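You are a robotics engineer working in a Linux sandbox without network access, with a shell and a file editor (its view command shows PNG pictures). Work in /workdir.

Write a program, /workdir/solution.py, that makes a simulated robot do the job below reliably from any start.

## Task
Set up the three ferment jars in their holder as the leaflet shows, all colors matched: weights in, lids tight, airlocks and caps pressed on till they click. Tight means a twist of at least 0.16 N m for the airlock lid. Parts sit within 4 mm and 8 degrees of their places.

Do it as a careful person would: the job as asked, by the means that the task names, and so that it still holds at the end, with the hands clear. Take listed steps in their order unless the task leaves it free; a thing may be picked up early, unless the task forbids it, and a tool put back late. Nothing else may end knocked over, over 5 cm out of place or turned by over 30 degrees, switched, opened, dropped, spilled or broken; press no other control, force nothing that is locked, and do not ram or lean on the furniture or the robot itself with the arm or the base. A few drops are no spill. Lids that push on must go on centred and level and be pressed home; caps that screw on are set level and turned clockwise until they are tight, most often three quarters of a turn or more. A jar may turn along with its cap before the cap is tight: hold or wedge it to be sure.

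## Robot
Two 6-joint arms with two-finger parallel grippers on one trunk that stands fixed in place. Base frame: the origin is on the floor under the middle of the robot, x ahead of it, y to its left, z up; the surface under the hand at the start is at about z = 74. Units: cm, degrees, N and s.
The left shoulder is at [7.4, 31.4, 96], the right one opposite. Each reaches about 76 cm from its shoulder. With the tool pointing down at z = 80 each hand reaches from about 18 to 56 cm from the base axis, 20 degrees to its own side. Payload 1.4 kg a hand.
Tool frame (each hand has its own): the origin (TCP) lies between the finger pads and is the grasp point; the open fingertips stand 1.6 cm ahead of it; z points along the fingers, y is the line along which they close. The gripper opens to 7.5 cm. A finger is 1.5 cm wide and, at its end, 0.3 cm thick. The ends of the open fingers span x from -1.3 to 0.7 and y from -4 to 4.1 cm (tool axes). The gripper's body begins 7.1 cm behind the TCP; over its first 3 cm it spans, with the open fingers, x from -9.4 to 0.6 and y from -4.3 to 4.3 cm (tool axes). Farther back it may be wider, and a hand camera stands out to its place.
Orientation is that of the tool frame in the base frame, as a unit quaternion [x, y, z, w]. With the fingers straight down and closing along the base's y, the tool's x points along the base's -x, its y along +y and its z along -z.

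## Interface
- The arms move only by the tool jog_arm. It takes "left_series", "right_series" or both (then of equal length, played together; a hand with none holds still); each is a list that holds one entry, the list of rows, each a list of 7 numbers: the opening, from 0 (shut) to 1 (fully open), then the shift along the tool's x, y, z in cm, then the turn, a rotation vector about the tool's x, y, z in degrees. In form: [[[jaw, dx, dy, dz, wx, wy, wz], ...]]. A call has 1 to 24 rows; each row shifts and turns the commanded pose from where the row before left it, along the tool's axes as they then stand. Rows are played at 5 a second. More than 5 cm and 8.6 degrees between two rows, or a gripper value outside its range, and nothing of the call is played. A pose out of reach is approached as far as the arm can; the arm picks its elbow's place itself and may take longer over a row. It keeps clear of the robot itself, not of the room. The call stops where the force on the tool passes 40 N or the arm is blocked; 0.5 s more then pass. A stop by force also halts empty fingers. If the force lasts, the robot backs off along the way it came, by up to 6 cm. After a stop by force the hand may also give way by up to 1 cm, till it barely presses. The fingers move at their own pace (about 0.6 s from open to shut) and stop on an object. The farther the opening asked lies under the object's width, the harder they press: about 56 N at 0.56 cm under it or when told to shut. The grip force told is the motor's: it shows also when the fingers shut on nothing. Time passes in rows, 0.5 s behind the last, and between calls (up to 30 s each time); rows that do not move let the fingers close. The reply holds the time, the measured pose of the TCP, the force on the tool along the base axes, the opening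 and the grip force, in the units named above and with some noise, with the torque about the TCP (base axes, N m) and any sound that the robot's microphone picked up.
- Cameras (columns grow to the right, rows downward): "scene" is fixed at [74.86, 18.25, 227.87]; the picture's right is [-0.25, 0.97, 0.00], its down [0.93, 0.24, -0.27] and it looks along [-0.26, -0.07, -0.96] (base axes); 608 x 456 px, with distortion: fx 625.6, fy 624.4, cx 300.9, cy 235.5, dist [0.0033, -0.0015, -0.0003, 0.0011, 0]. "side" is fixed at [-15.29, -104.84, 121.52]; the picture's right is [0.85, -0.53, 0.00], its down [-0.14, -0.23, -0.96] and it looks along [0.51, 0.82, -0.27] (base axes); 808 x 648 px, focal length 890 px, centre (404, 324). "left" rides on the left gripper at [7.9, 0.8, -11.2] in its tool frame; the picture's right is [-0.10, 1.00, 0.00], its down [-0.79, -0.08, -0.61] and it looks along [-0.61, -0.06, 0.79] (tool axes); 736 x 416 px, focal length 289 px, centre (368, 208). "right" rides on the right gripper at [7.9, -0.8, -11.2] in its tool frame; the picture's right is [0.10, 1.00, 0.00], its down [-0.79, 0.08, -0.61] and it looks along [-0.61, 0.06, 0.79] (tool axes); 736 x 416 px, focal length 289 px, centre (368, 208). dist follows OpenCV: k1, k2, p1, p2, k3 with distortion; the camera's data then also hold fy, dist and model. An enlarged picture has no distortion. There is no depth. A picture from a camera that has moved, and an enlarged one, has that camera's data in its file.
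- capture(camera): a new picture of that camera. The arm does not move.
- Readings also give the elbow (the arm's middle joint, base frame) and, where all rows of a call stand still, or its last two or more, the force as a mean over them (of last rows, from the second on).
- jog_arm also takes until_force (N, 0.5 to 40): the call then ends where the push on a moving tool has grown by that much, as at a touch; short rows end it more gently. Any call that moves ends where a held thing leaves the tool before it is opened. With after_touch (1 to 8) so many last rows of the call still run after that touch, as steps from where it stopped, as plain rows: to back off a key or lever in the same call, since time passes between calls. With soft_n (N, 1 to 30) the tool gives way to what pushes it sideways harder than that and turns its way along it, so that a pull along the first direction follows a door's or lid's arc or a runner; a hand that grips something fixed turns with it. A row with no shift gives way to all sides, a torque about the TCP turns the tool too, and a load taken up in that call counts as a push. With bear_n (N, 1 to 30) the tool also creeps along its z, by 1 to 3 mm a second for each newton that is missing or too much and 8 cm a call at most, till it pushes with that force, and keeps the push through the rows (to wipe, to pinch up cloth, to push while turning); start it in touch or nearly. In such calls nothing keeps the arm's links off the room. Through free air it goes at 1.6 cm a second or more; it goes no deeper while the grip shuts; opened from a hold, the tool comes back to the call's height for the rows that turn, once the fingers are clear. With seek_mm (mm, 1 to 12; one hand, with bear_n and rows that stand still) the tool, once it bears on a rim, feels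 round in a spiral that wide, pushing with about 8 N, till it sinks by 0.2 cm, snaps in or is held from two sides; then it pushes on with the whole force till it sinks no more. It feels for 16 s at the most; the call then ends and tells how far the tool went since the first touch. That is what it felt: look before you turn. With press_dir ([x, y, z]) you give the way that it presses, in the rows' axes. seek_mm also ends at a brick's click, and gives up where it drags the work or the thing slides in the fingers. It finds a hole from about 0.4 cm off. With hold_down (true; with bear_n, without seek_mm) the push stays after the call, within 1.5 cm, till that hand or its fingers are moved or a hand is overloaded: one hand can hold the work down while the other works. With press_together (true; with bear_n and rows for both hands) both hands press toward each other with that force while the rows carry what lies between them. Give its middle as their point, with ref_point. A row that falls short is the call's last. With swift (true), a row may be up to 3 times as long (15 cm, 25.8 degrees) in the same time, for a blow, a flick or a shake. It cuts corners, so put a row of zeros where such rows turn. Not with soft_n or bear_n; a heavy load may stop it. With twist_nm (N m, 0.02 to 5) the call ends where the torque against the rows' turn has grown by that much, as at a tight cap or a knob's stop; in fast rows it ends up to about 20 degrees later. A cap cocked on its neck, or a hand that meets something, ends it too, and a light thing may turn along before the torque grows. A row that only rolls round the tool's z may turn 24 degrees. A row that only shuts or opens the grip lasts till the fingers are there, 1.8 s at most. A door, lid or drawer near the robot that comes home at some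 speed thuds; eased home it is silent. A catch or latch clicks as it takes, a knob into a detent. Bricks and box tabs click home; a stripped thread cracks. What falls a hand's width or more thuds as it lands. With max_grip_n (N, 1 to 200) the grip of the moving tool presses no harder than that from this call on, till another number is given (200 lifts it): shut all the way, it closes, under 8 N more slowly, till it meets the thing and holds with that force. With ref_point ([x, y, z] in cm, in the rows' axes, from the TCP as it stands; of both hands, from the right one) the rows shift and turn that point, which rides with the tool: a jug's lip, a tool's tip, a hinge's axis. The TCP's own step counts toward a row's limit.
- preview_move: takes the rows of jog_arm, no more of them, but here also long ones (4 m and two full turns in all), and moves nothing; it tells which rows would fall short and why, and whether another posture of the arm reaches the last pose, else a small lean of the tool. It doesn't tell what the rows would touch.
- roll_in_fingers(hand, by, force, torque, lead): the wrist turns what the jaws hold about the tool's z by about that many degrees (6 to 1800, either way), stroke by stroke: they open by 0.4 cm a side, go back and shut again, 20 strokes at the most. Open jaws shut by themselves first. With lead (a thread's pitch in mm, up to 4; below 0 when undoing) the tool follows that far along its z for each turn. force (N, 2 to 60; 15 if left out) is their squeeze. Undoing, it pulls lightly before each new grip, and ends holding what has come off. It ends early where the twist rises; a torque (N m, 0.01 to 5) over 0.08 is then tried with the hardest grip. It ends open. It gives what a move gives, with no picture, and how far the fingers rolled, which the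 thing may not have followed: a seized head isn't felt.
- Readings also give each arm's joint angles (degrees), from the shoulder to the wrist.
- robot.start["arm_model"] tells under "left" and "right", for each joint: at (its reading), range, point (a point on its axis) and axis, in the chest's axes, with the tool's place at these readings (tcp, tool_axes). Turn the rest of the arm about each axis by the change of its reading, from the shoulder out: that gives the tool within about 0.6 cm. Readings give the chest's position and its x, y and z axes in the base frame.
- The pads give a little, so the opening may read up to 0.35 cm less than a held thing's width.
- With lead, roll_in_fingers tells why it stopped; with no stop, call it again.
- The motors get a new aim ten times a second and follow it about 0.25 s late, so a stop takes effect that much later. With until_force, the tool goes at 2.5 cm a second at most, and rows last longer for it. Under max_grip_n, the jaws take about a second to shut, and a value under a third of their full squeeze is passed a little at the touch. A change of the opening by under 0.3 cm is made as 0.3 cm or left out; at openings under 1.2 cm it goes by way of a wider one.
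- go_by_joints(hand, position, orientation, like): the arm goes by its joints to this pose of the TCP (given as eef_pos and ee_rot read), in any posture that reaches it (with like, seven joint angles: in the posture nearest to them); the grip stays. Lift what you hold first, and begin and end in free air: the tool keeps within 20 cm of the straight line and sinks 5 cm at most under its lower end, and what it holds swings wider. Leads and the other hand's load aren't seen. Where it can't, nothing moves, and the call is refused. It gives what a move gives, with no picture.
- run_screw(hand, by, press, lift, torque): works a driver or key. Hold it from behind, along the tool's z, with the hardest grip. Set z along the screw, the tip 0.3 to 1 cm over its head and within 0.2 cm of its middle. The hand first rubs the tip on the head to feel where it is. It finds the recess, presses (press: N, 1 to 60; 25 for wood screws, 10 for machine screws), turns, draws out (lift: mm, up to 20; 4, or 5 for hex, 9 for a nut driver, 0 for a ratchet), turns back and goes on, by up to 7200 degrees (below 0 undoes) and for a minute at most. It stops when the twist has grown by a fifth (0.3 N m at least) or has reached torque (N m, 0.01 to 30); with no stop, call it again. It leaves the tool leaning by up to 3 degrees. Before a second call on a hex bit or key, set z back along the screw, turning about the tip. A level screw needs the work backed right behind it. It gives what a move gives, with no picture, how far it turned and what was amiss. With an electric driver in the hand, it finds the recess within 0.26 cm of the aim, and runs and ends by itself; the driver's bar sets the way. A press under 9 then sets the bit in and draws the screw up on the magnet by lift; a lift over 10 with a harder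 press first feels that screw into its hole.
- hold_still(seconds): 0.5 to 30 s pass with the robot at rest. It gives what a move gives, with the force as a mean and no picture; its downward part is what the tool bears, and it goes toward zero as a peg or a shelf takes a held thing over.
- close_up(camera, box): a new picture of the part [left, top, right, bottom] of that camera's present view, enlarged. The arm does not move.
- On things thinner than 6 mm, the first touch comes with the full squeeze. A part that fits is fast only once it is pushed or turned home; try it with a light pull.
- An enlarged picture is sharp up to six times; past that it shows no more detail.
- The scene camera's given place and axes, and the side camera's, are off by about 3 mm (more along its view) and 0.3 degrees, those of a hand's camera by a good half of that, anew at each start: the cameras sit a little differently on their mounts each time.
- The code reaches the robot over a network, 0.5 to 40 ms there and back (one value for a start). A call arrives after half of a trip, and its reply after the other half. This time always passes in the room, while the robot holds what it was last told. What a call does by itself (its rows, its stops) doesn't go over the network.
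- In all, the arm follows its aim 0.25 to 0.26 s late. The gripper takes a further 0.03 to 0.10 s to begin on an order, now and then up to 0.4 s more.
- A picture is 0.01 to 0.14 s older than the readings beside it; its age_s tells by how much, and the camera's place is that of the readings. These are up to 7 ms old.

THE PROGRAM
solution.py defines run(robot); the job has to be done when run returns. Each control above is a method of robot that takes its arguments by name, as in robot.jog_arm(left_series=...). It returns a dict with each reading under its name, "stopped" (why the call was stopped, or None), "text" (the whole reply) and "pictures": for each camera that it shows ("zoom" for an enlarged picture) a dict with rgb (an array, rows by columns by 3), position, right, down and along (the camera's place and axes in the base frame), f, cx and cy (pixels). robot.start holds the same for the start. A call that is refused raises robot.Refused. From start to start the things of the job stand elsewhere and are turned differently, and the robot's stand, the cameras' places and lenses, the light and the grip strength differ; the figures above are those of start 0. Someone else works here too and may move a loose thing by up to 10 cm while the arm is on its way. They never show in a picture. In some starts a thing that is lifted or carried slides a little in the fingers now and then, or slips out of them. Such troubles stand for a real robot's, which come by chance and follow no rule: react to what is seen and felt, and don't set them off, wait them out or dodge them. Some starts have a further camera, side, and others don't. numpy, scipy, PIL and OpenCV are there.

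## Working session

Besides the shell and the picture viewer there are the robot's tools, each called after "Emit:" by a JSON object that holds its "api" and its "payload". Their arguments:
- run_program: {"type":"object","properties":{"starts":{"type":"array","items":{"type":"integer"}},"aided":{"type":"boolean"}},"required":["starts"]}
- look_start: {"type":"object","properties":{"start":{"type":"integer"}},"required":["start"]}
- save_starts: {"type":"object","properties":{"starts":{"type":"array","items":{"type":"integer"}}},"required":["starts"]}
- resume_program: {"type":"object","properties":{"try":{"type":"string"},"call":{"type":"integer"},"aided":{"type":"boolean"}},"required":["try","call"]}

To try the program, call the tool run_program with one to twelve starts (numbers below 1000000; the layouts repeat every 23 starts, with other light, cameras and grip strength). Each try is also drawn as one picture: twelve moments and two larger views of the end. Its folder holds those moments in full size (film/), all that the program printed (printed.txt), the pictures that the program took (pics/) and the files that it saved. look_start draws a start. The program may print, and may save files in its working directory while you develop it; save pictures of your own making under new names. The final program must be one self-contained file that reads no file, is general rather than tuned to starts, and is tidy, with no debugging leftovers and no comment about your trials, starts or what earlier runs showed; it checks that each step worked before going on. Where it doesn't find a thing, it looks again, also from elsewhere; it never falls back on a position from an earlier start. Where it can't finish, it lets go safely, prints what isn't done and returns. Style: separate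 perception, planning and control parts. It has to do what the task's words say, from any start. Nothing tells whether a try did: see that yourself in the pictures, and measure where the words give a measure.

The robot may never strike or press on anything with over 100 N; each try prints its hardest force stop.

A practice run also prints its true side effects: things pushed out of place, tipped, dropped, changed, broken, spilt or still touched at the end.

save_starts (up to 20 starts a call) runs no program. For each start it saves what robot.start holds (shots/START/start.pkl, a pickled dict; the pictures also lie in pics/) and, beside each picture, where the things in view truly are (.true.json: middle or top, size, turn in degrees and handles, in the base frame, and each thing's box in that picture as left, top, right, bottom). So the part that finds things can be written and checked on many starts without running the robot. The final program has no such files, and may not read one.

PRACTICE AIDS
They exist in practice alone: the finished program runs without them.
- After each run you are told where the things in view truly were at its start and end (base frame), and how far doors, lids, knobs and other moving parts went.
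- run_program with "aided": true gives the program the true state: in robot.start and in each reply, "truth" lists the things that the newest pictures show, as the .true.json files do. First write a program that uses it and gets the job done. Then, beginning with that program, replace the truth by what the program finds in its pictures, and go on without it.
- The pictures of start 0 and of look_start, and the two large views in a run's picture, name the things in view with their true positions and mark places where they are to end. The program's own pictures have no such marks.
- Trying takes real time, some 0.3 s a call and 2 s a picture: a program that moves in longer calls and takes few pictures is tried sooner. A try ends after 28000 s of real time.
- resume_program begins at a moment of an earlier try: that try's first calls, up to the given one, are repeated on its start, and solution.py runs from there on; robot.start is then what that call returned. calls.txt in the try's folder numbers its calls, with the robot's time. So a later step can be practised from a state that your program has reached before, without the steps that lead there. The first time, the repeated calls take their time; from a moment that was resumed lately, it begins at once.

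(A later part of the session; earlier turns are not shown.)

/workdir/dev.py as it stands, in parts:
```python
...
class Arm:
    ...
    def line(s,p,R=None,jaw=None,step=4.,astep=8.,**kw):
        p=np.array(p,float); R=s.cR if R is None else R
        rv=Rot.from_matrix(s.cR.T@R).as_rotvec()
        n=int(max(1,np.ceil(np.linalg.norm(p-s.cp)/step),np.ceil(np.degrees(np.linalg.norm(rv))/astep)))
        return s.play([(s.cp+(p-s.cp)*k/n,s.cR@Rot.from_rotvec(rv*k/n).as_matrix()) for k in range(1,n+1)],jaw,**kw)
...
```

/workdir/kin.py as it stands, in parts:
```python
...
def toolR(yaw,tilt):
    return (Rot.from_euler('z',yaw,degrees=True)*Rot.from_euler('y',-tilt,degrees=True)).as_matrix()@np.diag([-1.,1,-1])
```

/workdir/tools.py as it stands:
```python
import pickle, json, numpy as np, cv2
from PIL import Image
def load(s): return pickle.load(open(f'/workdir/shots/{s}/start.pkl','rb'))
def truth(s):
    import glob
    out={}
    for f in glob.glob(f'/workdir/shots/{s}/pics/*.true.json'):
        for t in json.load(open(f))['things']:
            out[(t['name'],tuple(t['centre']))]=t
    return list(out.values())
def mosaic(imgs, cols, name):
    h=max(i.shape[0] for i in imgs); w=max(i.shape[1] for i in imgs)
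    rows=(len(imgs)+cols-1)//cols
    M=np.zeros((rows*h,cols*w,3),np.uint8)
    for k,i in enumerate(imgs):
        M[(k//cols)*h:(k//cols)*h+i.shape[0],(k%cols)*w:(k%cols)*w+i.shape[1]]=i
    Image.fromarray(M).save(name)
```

Emit:
{"api": "run_program", "payload": {"starts": [3,22,20], "aided": true}}

```text
start 3: the program ran to its end; ended at 40 s after 38 calls; force stops 0; side effects: none; picture: runs/006_start3/film.png
truly, at the start (base frame, cm): jar holder middle [41.0, 5.4, 74.9], turned 21.0 degrees; cabbage ferment jar middle [52.0, 33.1, 80.2], turned 154.0 degrees; pickling weight middle [43.2, 46.3, 76.2], turned -150.0 degrees; beet ferment jar middle [61.2, 29.1, 79.8], turned -5.0 degrees; pickling weight middle [61.2, 21.5, 75.4], turned -14.0 degrees; carrot ferment jar middle [51.7, 45.6, 80.2], turned -69.0 degrees; pickling weight middle [44.4, 36.9, 76.2], turned 92.0 degrees; airlock lid middle [49.0, -35.5, 76.1], turned 90.0 degrees; airlock middle [57.0, -17.5, 78.7], turned 90.0 degrees; airlock cap middle [40.1, -25.8, 75.5], turned 28.0 degrees; airlock lid middle [49.0, -17.5, 76.1], turned 90.0 degrees; airlock middle [57.0, -26.5, 78.7], turned 90.0 degrees; airlock cap middle [41.0, -35.5, 75.5], turned 90.0 degrees; airlock lid middle [49.0, -26.5, 76.1], turned 90.0 degrees; airlock middle [57.0, -35.5, 78.7], turned 90.0 degrees; airlock cap middle [42.0, -12.6, 75.2], turned 103.0 degrees
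truly, at the end (base frame, cm): jar holder middle [38.4, 4.8, 74.9], turned 21.0 degrees; cabbage ferment jar middle [52.0, 33.1, 80.2], turned 154.0 degrees; pickling weight middle [43.2, 46.3, 76.2], turned -150.0 degrees; beet ferment jar middle [61.2, 29.1, 79.8], turned -5.0 degrees; pickling weight middle [61.2, 21.5, 75.4], turned -14.0 degrees; carrot ferment jar middle [51.7, 45.6, 80.2], turned -69.0 degrees; pickling weight middle [44.4, 36.9, 76.2], turned 92.0 degrees; airlock lid middle [49.0, -35.5, 76.1], turned 90.0 degrees; airlock middle [57.0, -17.5, 78.7], turned 90.0 degrees; airlock cap middle [40.1, -25.8, 75.5], turned 28.0 degrees; airlock lid middle [49.0, -17.5, 76.1], turned 90.0 degrees; airlock middle [57.0, -26.5, 78.7], turned 90.0 degrees; airlock cap middle [41.0, -35.5, 75.5], turned 90.0 degrees; airlock lid middle [49.0, -26.5, 76.1], turned 90.0 degrees; airlock middle [57.0, -35.5, 78.7], turned 90.0 degrees; airlock cap middle [42.0, -12.6, 75.2], turned 103.0 degrees
t0 1798186802.8760726
tray right [ 36.7  -26.48  92.15] [ 5.7 18.8 95.9 65.3 89.9  5.7] [-0.3   0.02  0.15] [ 0.11  0.   -0.  ] [-4.  -1.3 -0.9]
tray right [ 38.98 -26.46  85.93] [  6.4  11.2 120.5  29.1  92.    5.9] [-0.02  0.04 -0.07] [0.09 0.66 0.13] [ 3.1  0.7 -0.9]
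tray right [ 42.98 -26.59  85.79] [  6.5   6.7 133.7   0.4  94.3   5.4] [-0.02 -0.09 -0.21] [ 0.16  0.59 -0.43] [0.1 0.5 0. ]
tray right [ 38.93 -34.49  86.1 ] [ -9.8  12.9 117.5  36.1  75.  -47.8] [-0.07  0.01  0.1 ] [-0.09 -0.12 -0.25] [-3.7  1.1 -0.1]
tray right [ 38.92 -18.63  86.03] [ 21.2  17.5 111.4  41.1 107.2  59.7] [-0.08 -0.13  0.03] [ 0.25 -0.06  0.15] [-1.4 -1.1 -0.4]
tray right [ 40.9  -22.48  84.17] [10.9 33.6 92.9 53.1 90.1 11.1] [-0.1   0.02  0.17] [ 0.   -0.46 -0.23] [-2.6 -0.6 -0.1]
tray right [ 34.96 -26.44  85.85] [ -1.4  12.6 119.3  48.6  90.1  78. ] [-0.04  0.06 -0.15] [-0.04  0.48  0.55] [ 1.1 -0.7 -0.9]
tray right [ 35.03 -26.57  85.74] [ 13.9  16.1 115.1  49.3  90.  -55.4] [ 0.03 -0.07 -0.26] [-0.17  0.44 -0.68] [ 1.  -0.1 -0.2]
holder right [30.89 -6.93 89.6 ] [ 42.7   9.7 113.3  38.   89.1  -2.2] [-0.11 -0.33 -0.4 ] [-0.59  0.69 -0.02] [ 0.9  1.5 -0.9]
holder right [37.28 -0.64 88.42] [ 43.   14.1 118.2   7.   89.2  -1.5] [ 0.28 -0.04  0.42] [ 0.24 -0.65 -0.23] [ 0.2 -0.7  2. ]
holder left [28.75  9.47 92.06] [39.2 17.8 97.6 64.7 89.7 18.9] [-0.25  0.07  0.06] [-0.21  0.15 -0.15] [-2.9  3.2 -1.6]
holder left [31.02  9.36 87.91] [ 40.4   8.  119.3  34.3  96.7  19.5] [ 0.02 -0.04 -0.09] [0.19 0.45 0.14] [0.5 0.  1.2]
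holder left [34.93  9.22 85.76] [ 39.4   4.3 136.1   1.6 101.9  15.3] [-0.07 -0.18 -0.24] [-0.14  0.62 -0.19] [ 0.9 -1.6  0.2]
holder left [34.85 15.41 88.02] [ 24.9   8.8 117.8  38.9  76.1 -43.3] [-0.15  0.01  0.02] [ 0.09 -0.19 -0.02] [-3.4  0.9 -0.9]
holder left [30.95  5.58 88.14] [ 42.2  19.8 102.9  52.2  98.5  61.5] [-0.05  0.18  0.14] [-0.44 -0.09 -0.28] [-2.7  3.6 -0.3]
[32.73  2.08 77.  ] [0.8 0.2 1.3]
[26.81  0.99 76.43] [ 2.9 -2.4  0.4]
wall 88.75060200691223 40.4

start 22: the program ran to its end; ended at 40 s after 38 calls; force stops 0; side effects: none; picture: runs/006_start22/film.png
truly, at the start (base frame, cm): jar holder middle [43.5, 7.4, 74.9], turned -179.0 degrees; cabbage ferment jar middle [56.2, 37.7, 80.2], turned -96.0 degrees; pickling weight middle [45.0, 50.9, 76.2], turned 161.0 degrees; beet ferment jar middle [55.2, 28.8, 80.2], turned -96.0 degrees; pickling weight middle [45.9, 43.7, 76.2], turned -1.0 degrees; carrot ferment jar middle [59.8, 46.9, 80.2], turned 130.0 degrees; pickling weight middle [42.8, 34.8, 76.2], turned 72.0 degrees; airlock lid middle [47.8, -29.6, 76.1], turned 92.0 degrees; airlock middle [55.3, -11.4, 78.7], turned 92.0 degrees; airlock cap middle [39.5, -20.8, 75.5], turned 92.0 degrees; airlock lid middle [48.5, -11.1, 76.1], turned -118.0 degrees; airlock middle [55.5, -20.4, 78.7], turned 92.0 degrees; airlock cap middle [39.8, -29.8, 75.5], turned 92.0 degrees; airlock lid middle [47.5, -20.6, 76.1], turned 92.0 degrees; airlock middle [55.0, -25.1, 76.4], turned 74.0 degrees; airlock cap middle [39.3, -11.8, 75.5], turned 92.0 degrees
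truly, at the end (base frame, cm): jar holder middle [38.8, 6.4, 74.9], turned -178.0 degrees; cabbage ferment jar middle [56.2, 37.7, 80.2], turned -96.0 degrees; pickling weight middle [45.0, 50.9, 76.2], turned 161.0 degrees; beet ferment jar middle [55.2, 28.8, 80.2], turned -96.0 degrees; pickling weight middle [45.9, 43.7, 76.2], turned -1.0 degrees; carrot ferment jar middle [59.8, 46.9, 80.2], turned 130.0 degrees; pickling weight middle [42.8, 34.8, 76.2], turned 72.0 degrees; airlock lid middle [47.8, -29.6, 76.1], turned 92.0 degrees; airlock middle [55.3, -11.4, 78.7], turned 92.0 degrees; airlock cap middle [39.5, -20.8, 75.5], turned 92.0 degrees; airlock lid middle [48.5, -11.1, 76.1], turned -118.0 degrees; airlock middle [55.5, -20.4, 78.7], turned 92.0 degrees; airlock cap middle [39.8, -29.8, 75.5], turned 92.0 degrees; airlock lid middle [47.5, -20.6, 76.1], turned 92.0 degrees; airlock middle [55.0, -25.1, 76.4], turned 74.0 degrees; airlock cap middle [39.3, -11.8, 75.5], turned 92.0 degrees
t0 1798186802.8262508
tray right [ 35.54 -20.47  92.17] [15.6 18.8 96.  65.2 89.8 15.4] [-0.39 -0.04  0.17] [0.23 0.11 0.23] [-3.6 -0.8 -0.3]
tray right [ 37.95 -20.5   85.77] [ 17.2  11.9 120.   29.5  95.5  16.3] [ 0.02 -0.07 -0.23] [0.11 0.66 0.02] [0.6 0.6 0.4]
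tray right [ 41.8  -20.38  85.69] [ 18.5   7.5 132.6   2.2 101.4  14.7] [-0.13  0.05 -0.31] [ 0.15  0.85 -0.07] [ 1.7 -0.7  0.6]
tray right [ 37.74 -28.37  86.01] [  1.4   9.1 122.6  32.3  78.  -37. ] [-0.19  0.06  0.01] [-0.33 -0.23 -0.03] [-1.1  1.4 -0.4]
tray right [ 37.85 -12.53  86.1 ] [ 31.   21.4 105.8  45.7 108.7  69.6] [-0.08 -0.1   0.1 ] [ 0.21 -0.16  0.16] [-0.3  0.1  0.2]
tray right [ 39.81 -16.45  84.15] [19.6 34.6 91.3 53.7 90.2 19.8] [-0.12 -0.02  0.15] [-0.11 -0.46 -0.23] [-3.7 -1.2 -0.2]
tray right [ 33.87 -20.4   85.75] [ 10.5  11.4 120.9  48.2  90.2  90.1] [-0.06  0.03 -0.25] [-0.28  0.38  0.46] [2.1 2.1 0.1]
tray right [ 33.93 -20.54  85.75] [ 24.7  18.1 112.4  50.1  89.9 -44.7] [-0.   -0.11 -0.25] [-0.14  0.6  -0.62] [2.8 0.8 0.2]
holder right [33.21 -4.81 89.57] [ 42.5  16.2 105.2  39.5  88.6  -2.6] [-0.29 -0.21 -0.43] [-0.26  0.92  0.41] [-1.  -2.  -1.2]
holder right [39.72  1.42 88.52] [ 42.8  20.3 109.7   9.4  89.   -1.8] [0.22 0.02 0.52] [ 0.14 -0.69 -0.27] [ 0.4 -0.7  1.3]
holder left [31.23 11.51 92.18] [34.1 19.3 95.1 65.5 89.9 14.1] [-0.27  0.11  0.18] [-0.11  0.02 -0.04] [-0.6  0.6  0. ]
holder left [33.5  11.41 87.84] [ 34.6   9.3 118.   33.7  94.7  14.1] [ 0.    0.01 -0.16] [-0.05  0.49  0.22] [ 2.4 -0.9  1.2]
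holder left [37.38 11.31 85.78] [ 33.    5.8 134.6   0.9  97.6  10.1] [-0.12 -0.09 -0.22] [-0.24  0.85 -0.49] [ 2.1 -2.7  0.6]
holder left [37.39 17.43 88.  ] [ 20.   12.4 113.3  41.   75.1 -48.4] [-0.11  0.03  0.  ] [ 0.26 -0.14  0.05] [-3.7  0.9 -0.7]
holder left [33.45  7.63 88.12] [ 37.2  20.8 101.6  51.6  98.2  56.7] [-0.05  0.23  0.12] [-0.41 -0.32 -0.15] [-3.7  3.4 -1.1]
[34.74  7.26 76.93] [0.  0.1 2.4]
[26.8   5.66 76.32] [ 4.  -2.  -1.1]
wall 84.4726152420044 40.5

start 20: the program ran to its end; ended at 40 s after 38 calls; force stops 0; side effects: none; picture: runs/006_start20/film.png
truly, at the start (base frame, cm): jar holder middle [50.2, 4.0, 74.9], turned 0.0 degrees; cabbage ferment jar middle [56.9, 33.8, 80.2], turned 174.0 degrees; pickling weight middle [46.5, 48.7, 76.1], turned -97.0 degrees; beet ferment jar middle [57.7, 22.7, 80.2], turned -39.0 degrees; pickling weight middle [44.9, 36.8, 76.2], turned -124.0 degrees; carrot ferment jar middle [59.2, 46.9, 80.2], turned -2.0 degrees; pickling weight middle [45.3, 28.8, 76.2], turned 83.0 degrees; airlock lid middle [52.7, -36.2, 76.1], turned 88.0 degrees; airlock middle [64.3, -11.8, 75.6], turned 173.0 degrees; airlock cap middle [45.0, -27.0, 75.5], turned 88.0 degrees; airlock lid middle [53.2, -18.2, 76.1], turned 88.0 degrees; airlock middle [61.0, -27.5, 78.7], turned 88.0 degrees; airlock cap middle [44.7, -36.0, 75.5], turned 88.0 degrees; airlock lid middle [52.1, -26.2, 76.1], turned -67.0 degrees; airlock middle [60.4, -33.0, 76.4], turned -70.0 degrees; airlock cap middle [43.8, -17.6, 75.5], turned -22.0 degrees
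truly, at the end (base frame, cm): jar holder middle [43.9, 3.2, 74.9], turned 2.0 degrees; cabbage ferment jar middle [56.9, 33.8, 80.2], turned 174.0 degrees; pickling weight middle [46.5, 48.7, 76.1], turned -97.0 degrees; beet ferment jar middle [57.7, 22.7, 80.2], turned -39.0 degrees; pickling weight middle [44.9, 36.8, 76.2], turned -124.0 degrees; carrot ferment jar middle [59.2, 46.9, 80.2], turned -2.0 degrees; pickling weight middle [45.3, 28.8, 76.2], turned 83.0 degrees; airlock lid middle [52.7, -36.2, 76.1], turned 88.0 degrees; airlock middle [64.3, -11.8, 75.6], turned 173.0 degrees; airlock cap middle [45.0, -27.0, 75.5], turned 88.0 degrees; airlock lid middle [53.2, -18.2, 76.1], turned 88.0 degrees; airlock middle [61.0, -27.5, 78.7], turned 88.0 degrees; airlock cap middle [44.7, -36.0, 75.5], turned 88.0 degrees; airlock lid middle [52.1, -26.2, 76.1], turned -67.0 degrees; airlock middle [60.4, -33.0, 76.4], turned -70.0 degrees; airlock cap middle [43.8, -17.6, 75.5], turned -22.0 degrees
t0 1798186802.9033391
tray right [ 40.39 -26.89  92.18] [ 4.5 27.  84.4 68.8 89.9  4.7] [-0.28 -0.02  0.18] [ 0.11  0.23 -0.23] [-4.  -0.4 -1.6]
tray right [ 42.79 -26.89  85.75] [  4.8  18.8 111.1  30.9  91.2   4.7] [ 0.12 -0.02 -0.25] [ 0.36  0.66 -0.05] [ 3.5 -0.1 -0.3]
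tray right [ 46.64 -26.88  85.59] [  5.   14.1 124.9   1.9  92.8   4.3] [-0.03 -0.01 -0.41] [0.58 0.85 0.09] [ 3.2 -0.6 -0.8]
tray right [ 42.55 -34.75  86.1 ] [ -9.1  19.8 108.3  38.   75.4 -47.1] [-0.12  0.12  0.1 ] [-0.37 -0.34 -0.31] [-1.9  0.5  0.1]
tray right [ 42.58 -19.01  86.14] [ 18.6  23.8 102.3  43.1 106.7  57. ] [-0.09 -0.14  0.14] [0.29 0.05 0.15] [-3.5 -0.8 -0.4]
tray right [ 44.56 -22.83  84.18] [ 9.6 41.4 79.9 58.6 90.3  9.6] [-0.11  0.04  0.18] [-0.34 -0.23 -0.  ] [-1.1  1.4 -0.1]
tray right [ 38.57 -26.86  85.72] [ -1.9  19.9 109.9  50.8  90.3  77.4] [-0.1   0.01 -0.28] [-0.29  0.54  0.87] [ 3.2  0.2 -0.4]
tray right [ 38.63 -27.    85.72] [ 11.7  22.8 105.8  51.9  90.  -57.6] [-0.04 -0.13 -0.28] [-0.17  0.44 -0.68] [ 3.6  0.6 -0.8]
holder right [39.96 -8.37 89.83] [ 31.9  22.7  95.7  42.8  85.3 -12.6] [-0.24 -0.37 -0.17] [-0.22  0.58  0.27] [-3.2 -2.2 -1.7]
holder right [46.47 -2.27 88.54] [ 32.8  26.6 100.   13.7  82.8  -9.4] [ 0.27 -0.27  0.54] [-0.22 -0.57 -0.49] [-2.1 -1.7  0.6]
holder left [38.14  8.04 92.18] [32.8 36.6 69.2 73.6 89.9 12.9] [-0.06  0.04  0.18] [-0.44 -0.5   0.08] [-3.   2.1 -0.8]
holder left [40.34  7.95 87.6 ] [33.1 24.9 97.8 38.2 94.3 12.6] [ 0.14 -0.05 -0.4 ] [0.08 0.47 0.12] [ 3.8 -2.1  0.3]
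holder left [44.14  7.77 85.51] [ 32.1  20.9 115.7   4.9  97.4   9.3] [-0.06 -0.23 -0.49] [ 0.21  0.92 -0.33] [ 3.5 -0.9 -0.4]
holder left [44.04 14.   88.13] [ 21.3  27.4  92.4  46.4  75.5 -46.9] [-0.16  0.    0.13] [ 0.29 -0.3   0.07] [-4.5  0.4 -0.4]
holder left [40.19  4.14 88.26] [35.5 36.9 76.7 60.1 98.1 54.9] [-0.01  0.14  0.26] [-0.3  -0.3  -0.14] [-5.1  3.9 -0.9]
[41.52  3.93 77.08] [0.5 0.2 1.5]
[32.04  2.   76.4 ] [ 3.8 -1.8  0.3]
wall 94.71672534942627 39.5
```

```bash
cd /workdir; python3 -c "
from tools import *
L=pickle.load(open('runs/006_start20/log.pkl','rb'))
mosaic([L[i]['pic']['rgb'] for i in (0,1,2,5,8,12)],2,'tmp/a.png')
"
```

```text
(no output)
```

View /workdir/tmp/a.png

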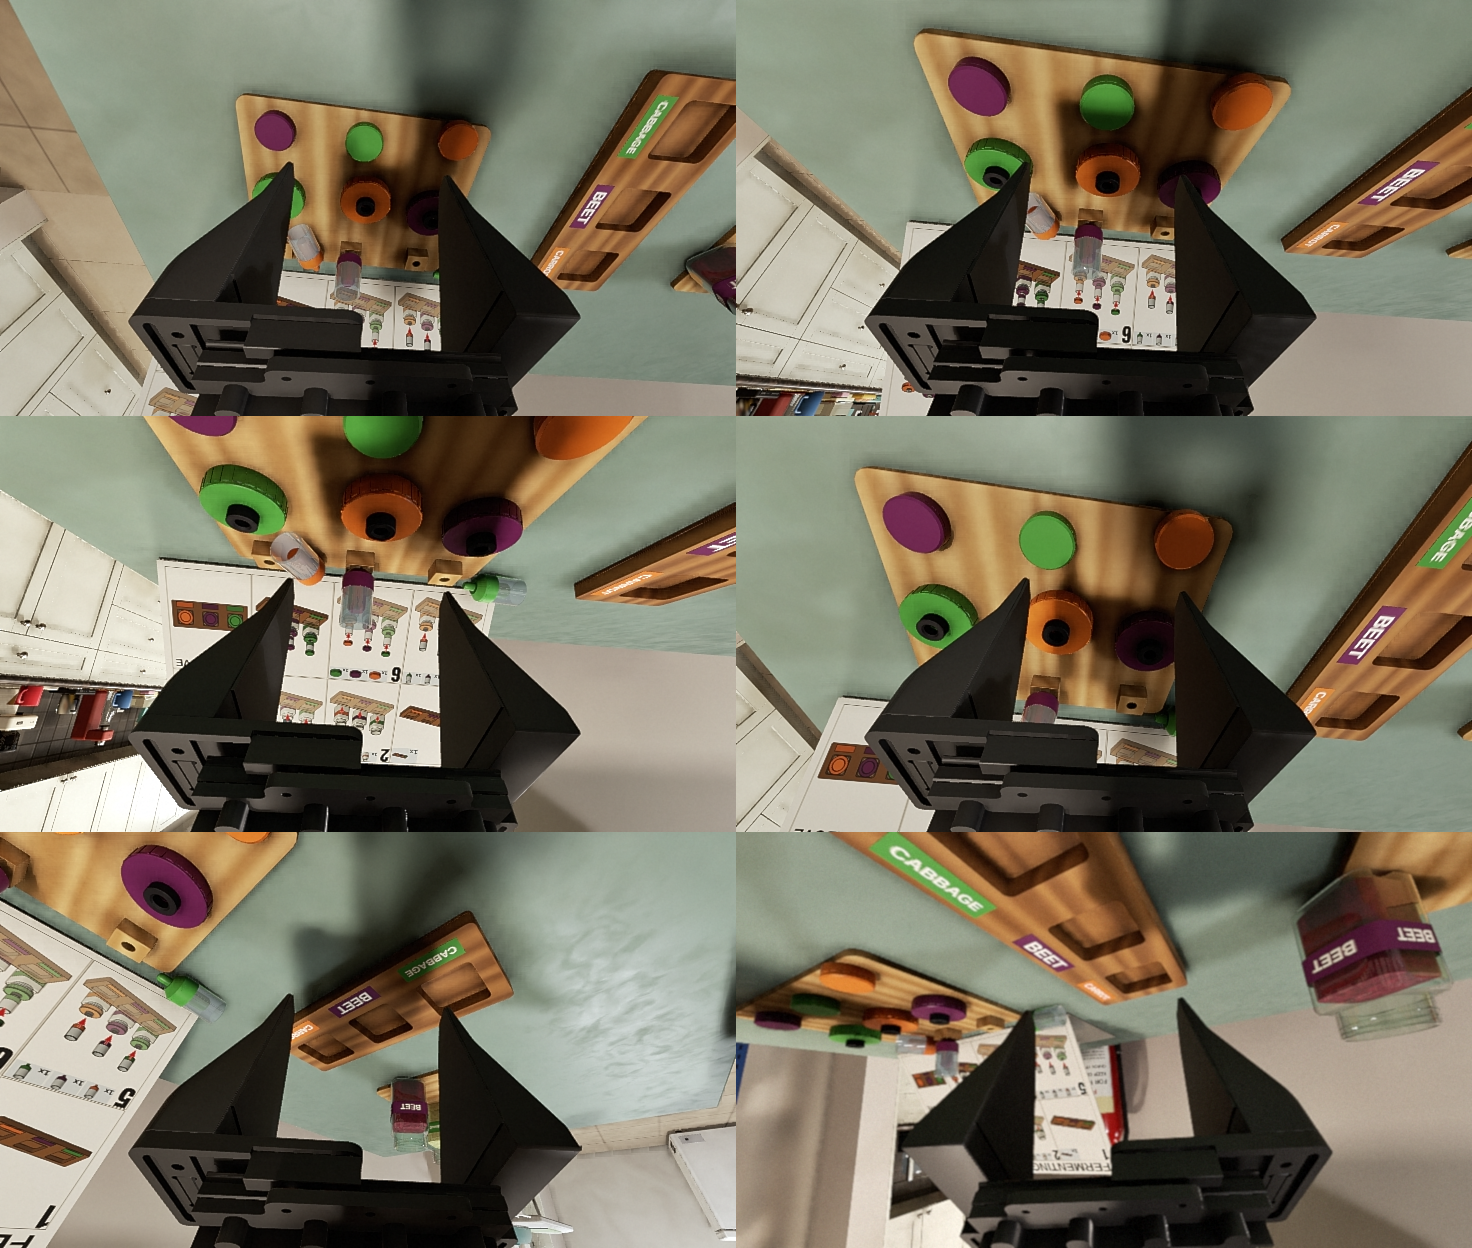

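```bash
cd /workdir; cat >> dev.py <<'EOF'
def proj(pic,X):
    X=np.asarray(X,float)-pic['position']; z=X@pic['along']
    return np.stack([pic['f']*(X@pic['right'])/z+pic['cx'],pic.get('fy',pic['f'])*(X@pic['down'])/z+pic['cy']],-1)
def zoom(robot,cam,X,rad,base=None):
    b=base or robot.start['pictures'][cam]; u=proj(b,X); h,w=b['rgb'].shape[:2]
    s=max(h/12,rad*b['f']/((np.array(X)-b['position'])@b['along']))
    box=[u[0]-s*w/h,u[1]-s,u[0]+s*w/h,u[1]+s]
    box=[int(max(0,box[0])),int(max(0,box[1])),int(min(w,box[2])),int(min(h,box[3]))]
    return robot.close_up(camera=cam,box=box)['pictures']['zoom']
EOF
cat > solution.py <<'EOF'
import sys; sys.path.insert(0,'/workdir')
from dev import *
def run(robot):
    A={k:Arm(robot,k) for k in('left','right')}
    log=[]
    a=A['right']; a.line([22,-58,96],toolR(-30,0))
    for i,t in enumerate(robot.start['truth']):
        if t['name'] in('jar holder','beet ferment jar','carrot ferment jar','airlock') or i in(4,7,9):
            for cam in('side','scene'):
                try: log.append(dict(t=t,cam=cam,pic=zoom(robot,cam,t['centre'],11 if t['name']=='jar holder' else 3)))
                except Exception as e: print(e)
    log.append(dict(t=None,cam='side',pic=zoom(robot,'side',[75,-25,85],22)))
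    for yaw,jaw,tilt in((-30,1,0),(60,1,0),(60,0,0),(-30,0,45)):
        a.line([30,-35,92],toolR(yaw,tilt),jaw=jaw); a.line(a.cp); a.line(a.cp)
        log.append(dict(t='grip',p=a.p,R=a.R,w=a.w,cam='side',pic=zoom(robot,'side',a.p+[0,0,9],15),hand=robot.capture(camera='right')['pictures']['right']))
    pickle.dump(log,open('log.pkl','wb'))
EOF
```

```text
(no output)
```

Emit:
{"api": "run_program", "payload": {"starts": [0], "aided": true}}

```text
start 0: the program ran to its end; ended at 19 s after 40 calls; force stops 0; side effects: none; picture: runs/007_start0/film.png
truly, at the start (base frame, cm): jar holder middle [42.8, 14.9, 74.9], turned 30.0 degrees; cabbage ferment jar middle [56.2, 45.2, 80.2], turned -157.0 degrees; pickling weight middle [46.1, 58.4, 76.0], turned -155.0 degrees; beet ferment jar middle [54.5, 35.5, 80.2], turned -90.0 degrees; pickling weight middle [41.3, 48.4, 76.2], turned 179.0 degrees; carrot ferment jar middle [54.5, 53.5, 80.2], turned -90.0 degrees; pickling weight middle [47.0, 35.2, 76.2], turned 109.0 degrees; airlock lid middle [49.0, -25.5, 76.1], turned 90.0 degrees; airlock middle [67.2, -11.1, 75.6], turned 177.0 degrees; airlock cap middle [39.0, -13.8, 75.5], turned 175.0 degrees; airlock lid middle [48.2, -5.2, 76.1], turned 9.0 degrees; airlock middle [41.3, -21.5, 76.4], turned 164.0 degrees; airlock cap middle [42.5, -27.5, 75.5], turned -3.0 degrees; airlock lid middle [49.0, -16.5, 76.1], turned 90.0 degrees; airlock middle [57.0, -25.5, 78.7], turned 90.0 degrees; airlock cap middle [39.3, -5.4, 75.5], turned 1.0 degrees
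truly, at the end (base frame, cm): jar holder middle [42.8, 14.9, 74.9], turned 30.0 degrees; cabbage ferment jar middle [56.2, 45.2, 80.2], turned -157.0 degrees; pickling weight middle [46.1, 58.4, 76.0], turned -155.0 degrees; beet ferment jar middle [54.5, 35.5, 80.2], turned -90.0 degrees; pickling weight middle [41.3, 48.4, 76.2], turned 179.0 degrees; carrot ferment jar middle [54.5, 53.5, 80.2], turned -90.0 degrees; pickling weight middle [47.0, 35.2, 76.2], turned 109.0 degrees; airlock lid middle [49.0, -25.5, 76.1], turned 90.0 degrees; airlock middle [67.2, -11.1, 75.6], turned 177.0 degrees; airlock cap middle [39.0, -13.8, 75.5], turned 175.0 degrees; airlock lid middle [48.2, -5.2, 76.1], turned 9.0 degrees; airlock middle [41.3, -21.5, 76.4], turned 164.0 degrees; airlock cap middle [42.5, -27.5, 75.5], turned -3.0 degrees; airlock lid middle [49.0, -16.5, 76.1], turned 90.0 degrees; airlock middle [57.0, -25.5, 78.7], turned 90.0 degrees; airlock cap middle [39.3, -5.4, 75.5], turned 1.0 degrees
```

```bash
cd /workdir; cat >> tools.py <<'EOF'
def rectify(pic,X,half,ppc=60,ex=None,ey=None,grid=1.0):
    """view of a plane through X (default: vertical, facing the camera) with a cm grid"""
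    X=np.array(X,float)
    if ex is None:
        d=X-pic['position']; ex=np.cross(d,[0,0,1]); ex/=np.linalg.norm(ex); ey=np.array([0,0,-1.])
    a=np.arange(-half[0]*ppc,half[0]*ppc)/ppc; b=np.arange(-half[1]*ppc,half[1]*ppc)/ppc
    P=X+a[None,:,None]*ex+b[:,None,None]*ey-pic['position']; z=P@pic['along']
    u=pic['f']*(P@pic['right'])/z+pic['cx']; v=pic['f']*(P@pic['down'])/z+pic['cy']
    im=cv2.remap(pic['rgb'],u.astype('f4'),v.astype('f4'),cv2.INTER_CUBIC)
    if grid:
        for i in np.arange(-int(half[0]/grid),int(half[0]/grid)+1)*grid:
            for j in np.arange(-int(half[1]/grid),int(half[1]/grid)+1)*grid:
                cv2.circle(im,(int((i+half[0])*ppc),int((j+half[1])*ppc)),2 if i==0 or j==0 else 1,(0,255,255),-1)
    return im
EOF
python3 -c "
from tools import *
L=pickle.load(open('runs/007_start0/log.pkl','rb'))
for i,l in enumerate(L): print(i,l['cam'],l['t']['name'] if isinstance(l['t'],dict) else l['t'], l['t']['centre'] if isinstance(l['t'],dict) else '',end=' | ')
G=[l for l in L if l['t']=='grip']
mosaic([cv2.resize(g['pic']['rgb'][:,100:708],None,fx=.8,fy=.8,interpolation=cv2.INTER_AREA) for g in G[:3]]+[cv2.resize(L[-5]['pic']['rgb'],None,fx=.6,fy=.6,interpolation=cv2.INTER_AREA)],2,'tmp/a.png')
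S=[l for l in L if l['cam']=='side' and isinstance(l['t'],dict)]
mosaic([rectify(l['pic'],l['t']['centre'],(4,6),45) for l in S if l['t']['name']!='jar holder' and not l['t']['tilt']],3,'tmp/b.png')
"
```

```text
0 side jar holder [42.8, 14.9, 74.9] | 1 scene jar holder [42.8, 14.9, 74.9] | 2 side beet ferment jar [54.5, 35.5, 80.2] | 3 scene beet ferment jar [54.5, 35.5, 80.2] | 4 side pickling weight [41.3, 48.4, 76.2] | 5 scene pickling weight [41.3, 48.4, 76.2] | 6 side carrot ferment jar [54.5, 53.5, 80.2] | 7 scene carrot ferment jar [54.5, 53.5, 80.2] | 8 side airlock lid [49.0, -25.5, 76.1] | 9 scene airlock lid [49.0, -25.5, 76.1] | 10 side airlock [67.2, -11.1, 75.6] | 11 scene airlock [67.2, -11.1, 75.6] | 12 side airlock cap [39.0, -13.8, 75.5] | 13 scene airlock cap [39.0, -13.8, 75.5] | 14 side airlock [41.3, -21.5, 76.4] | 15 scene airlock [41.3, -21.5, 76.4] | 16 side airlock [57.0, -25.5, 78.7] | 17 scene airlock [57.0, -25.5, 78.7] | 18 side None  | 19 side grip  | 20 side grip  | 21 side grip  | 22 side grip  | 
```

View /workdir/tmp/a.png

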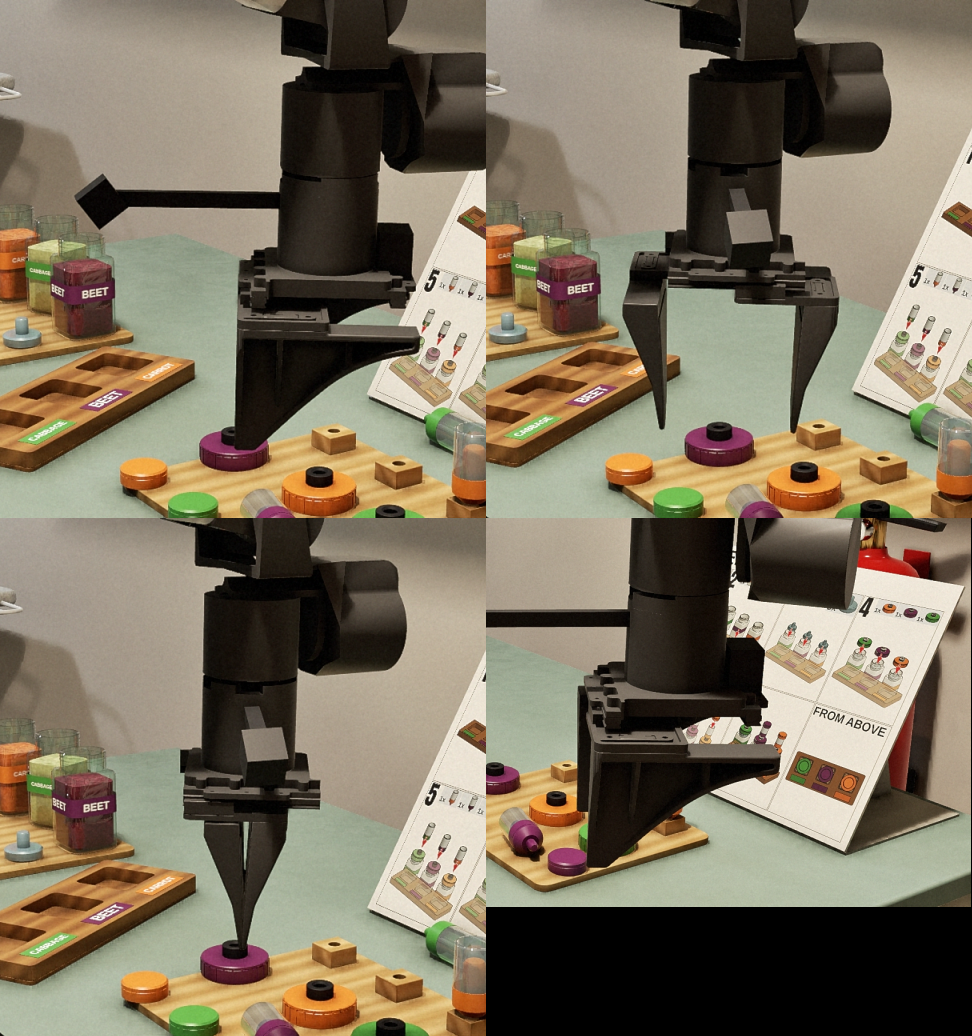

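View /workdir/tmp/b.png

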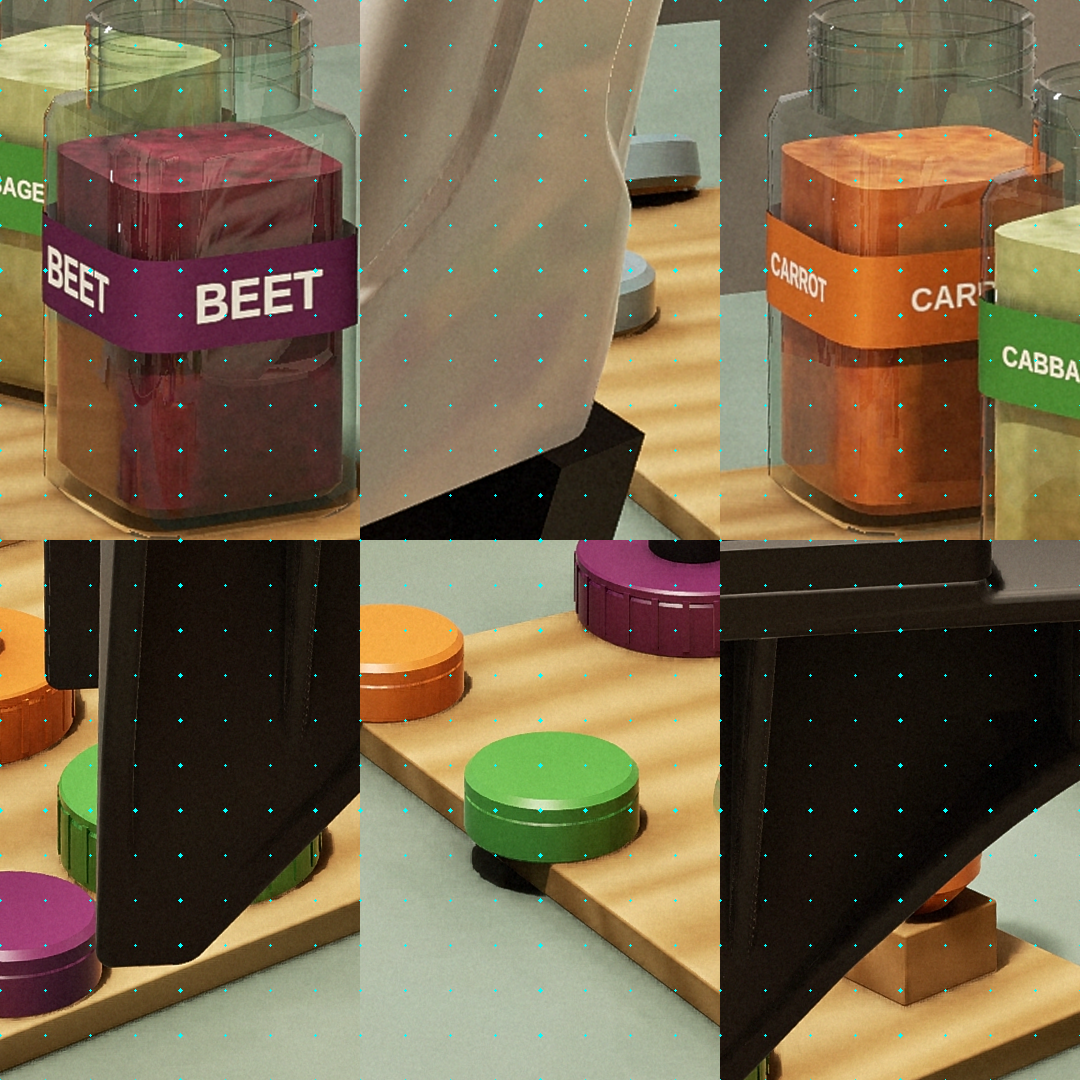

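```bash
cd /workdir; python3 -c "
from tools import *
L=pickle.load(open('runs/007_start0/log.pkl','rb'))
G=[l for l in L if l['t']=='grip']
g=G[0]; R=g['R']; a=rectify(g['pic'],g['p']+R@[0,-4,-10],(13,14),28,ex=-R[:,0],ey=R[:,2])
g=G[1]; R=g['R']; b=rectify(g['pic'],g['p']+R@[0.5,0,-10],(8,14),28,ex=-R[:,1],ey=R[:,2])
g=G[2]; R=g['R']; c=rectify(g['pic'],g['p']+R@[0.5,0,-10],(5,14),28,ex=-R[:,1],ey=R[:,2])
im=np.hstack([a,b,c]); im=(255*(im/255.)**0.6).astype('u1'); Image.fromarray(im).save('tmp/a.png')
S=[L[i] for i in (1,3,9,11,15,17)]
ims=[rectify(l['pic'],l['t']['centre']+np.array([0,0,l['t']['size'][2]/2 if not l['t']['tilt'] else 0]),(4,4),45,ex=np.array([0,1.,0]),ey=np.array([1.,0,0])) for l in S[1:5]]
y=np.radians(30); h=rectify(L[1]['pic'],[42.8,14.9,75.8],(16,6.5),45,ex=np.array([np.cos(y),np.sin(y),0]),ey=np.array([np.sin(y),-np.cos(y),0]))
Image.fromarray(np.vstack([np.hstack(ims),h])).save('tmp/b.png')
"
```

```text
(no output)
```

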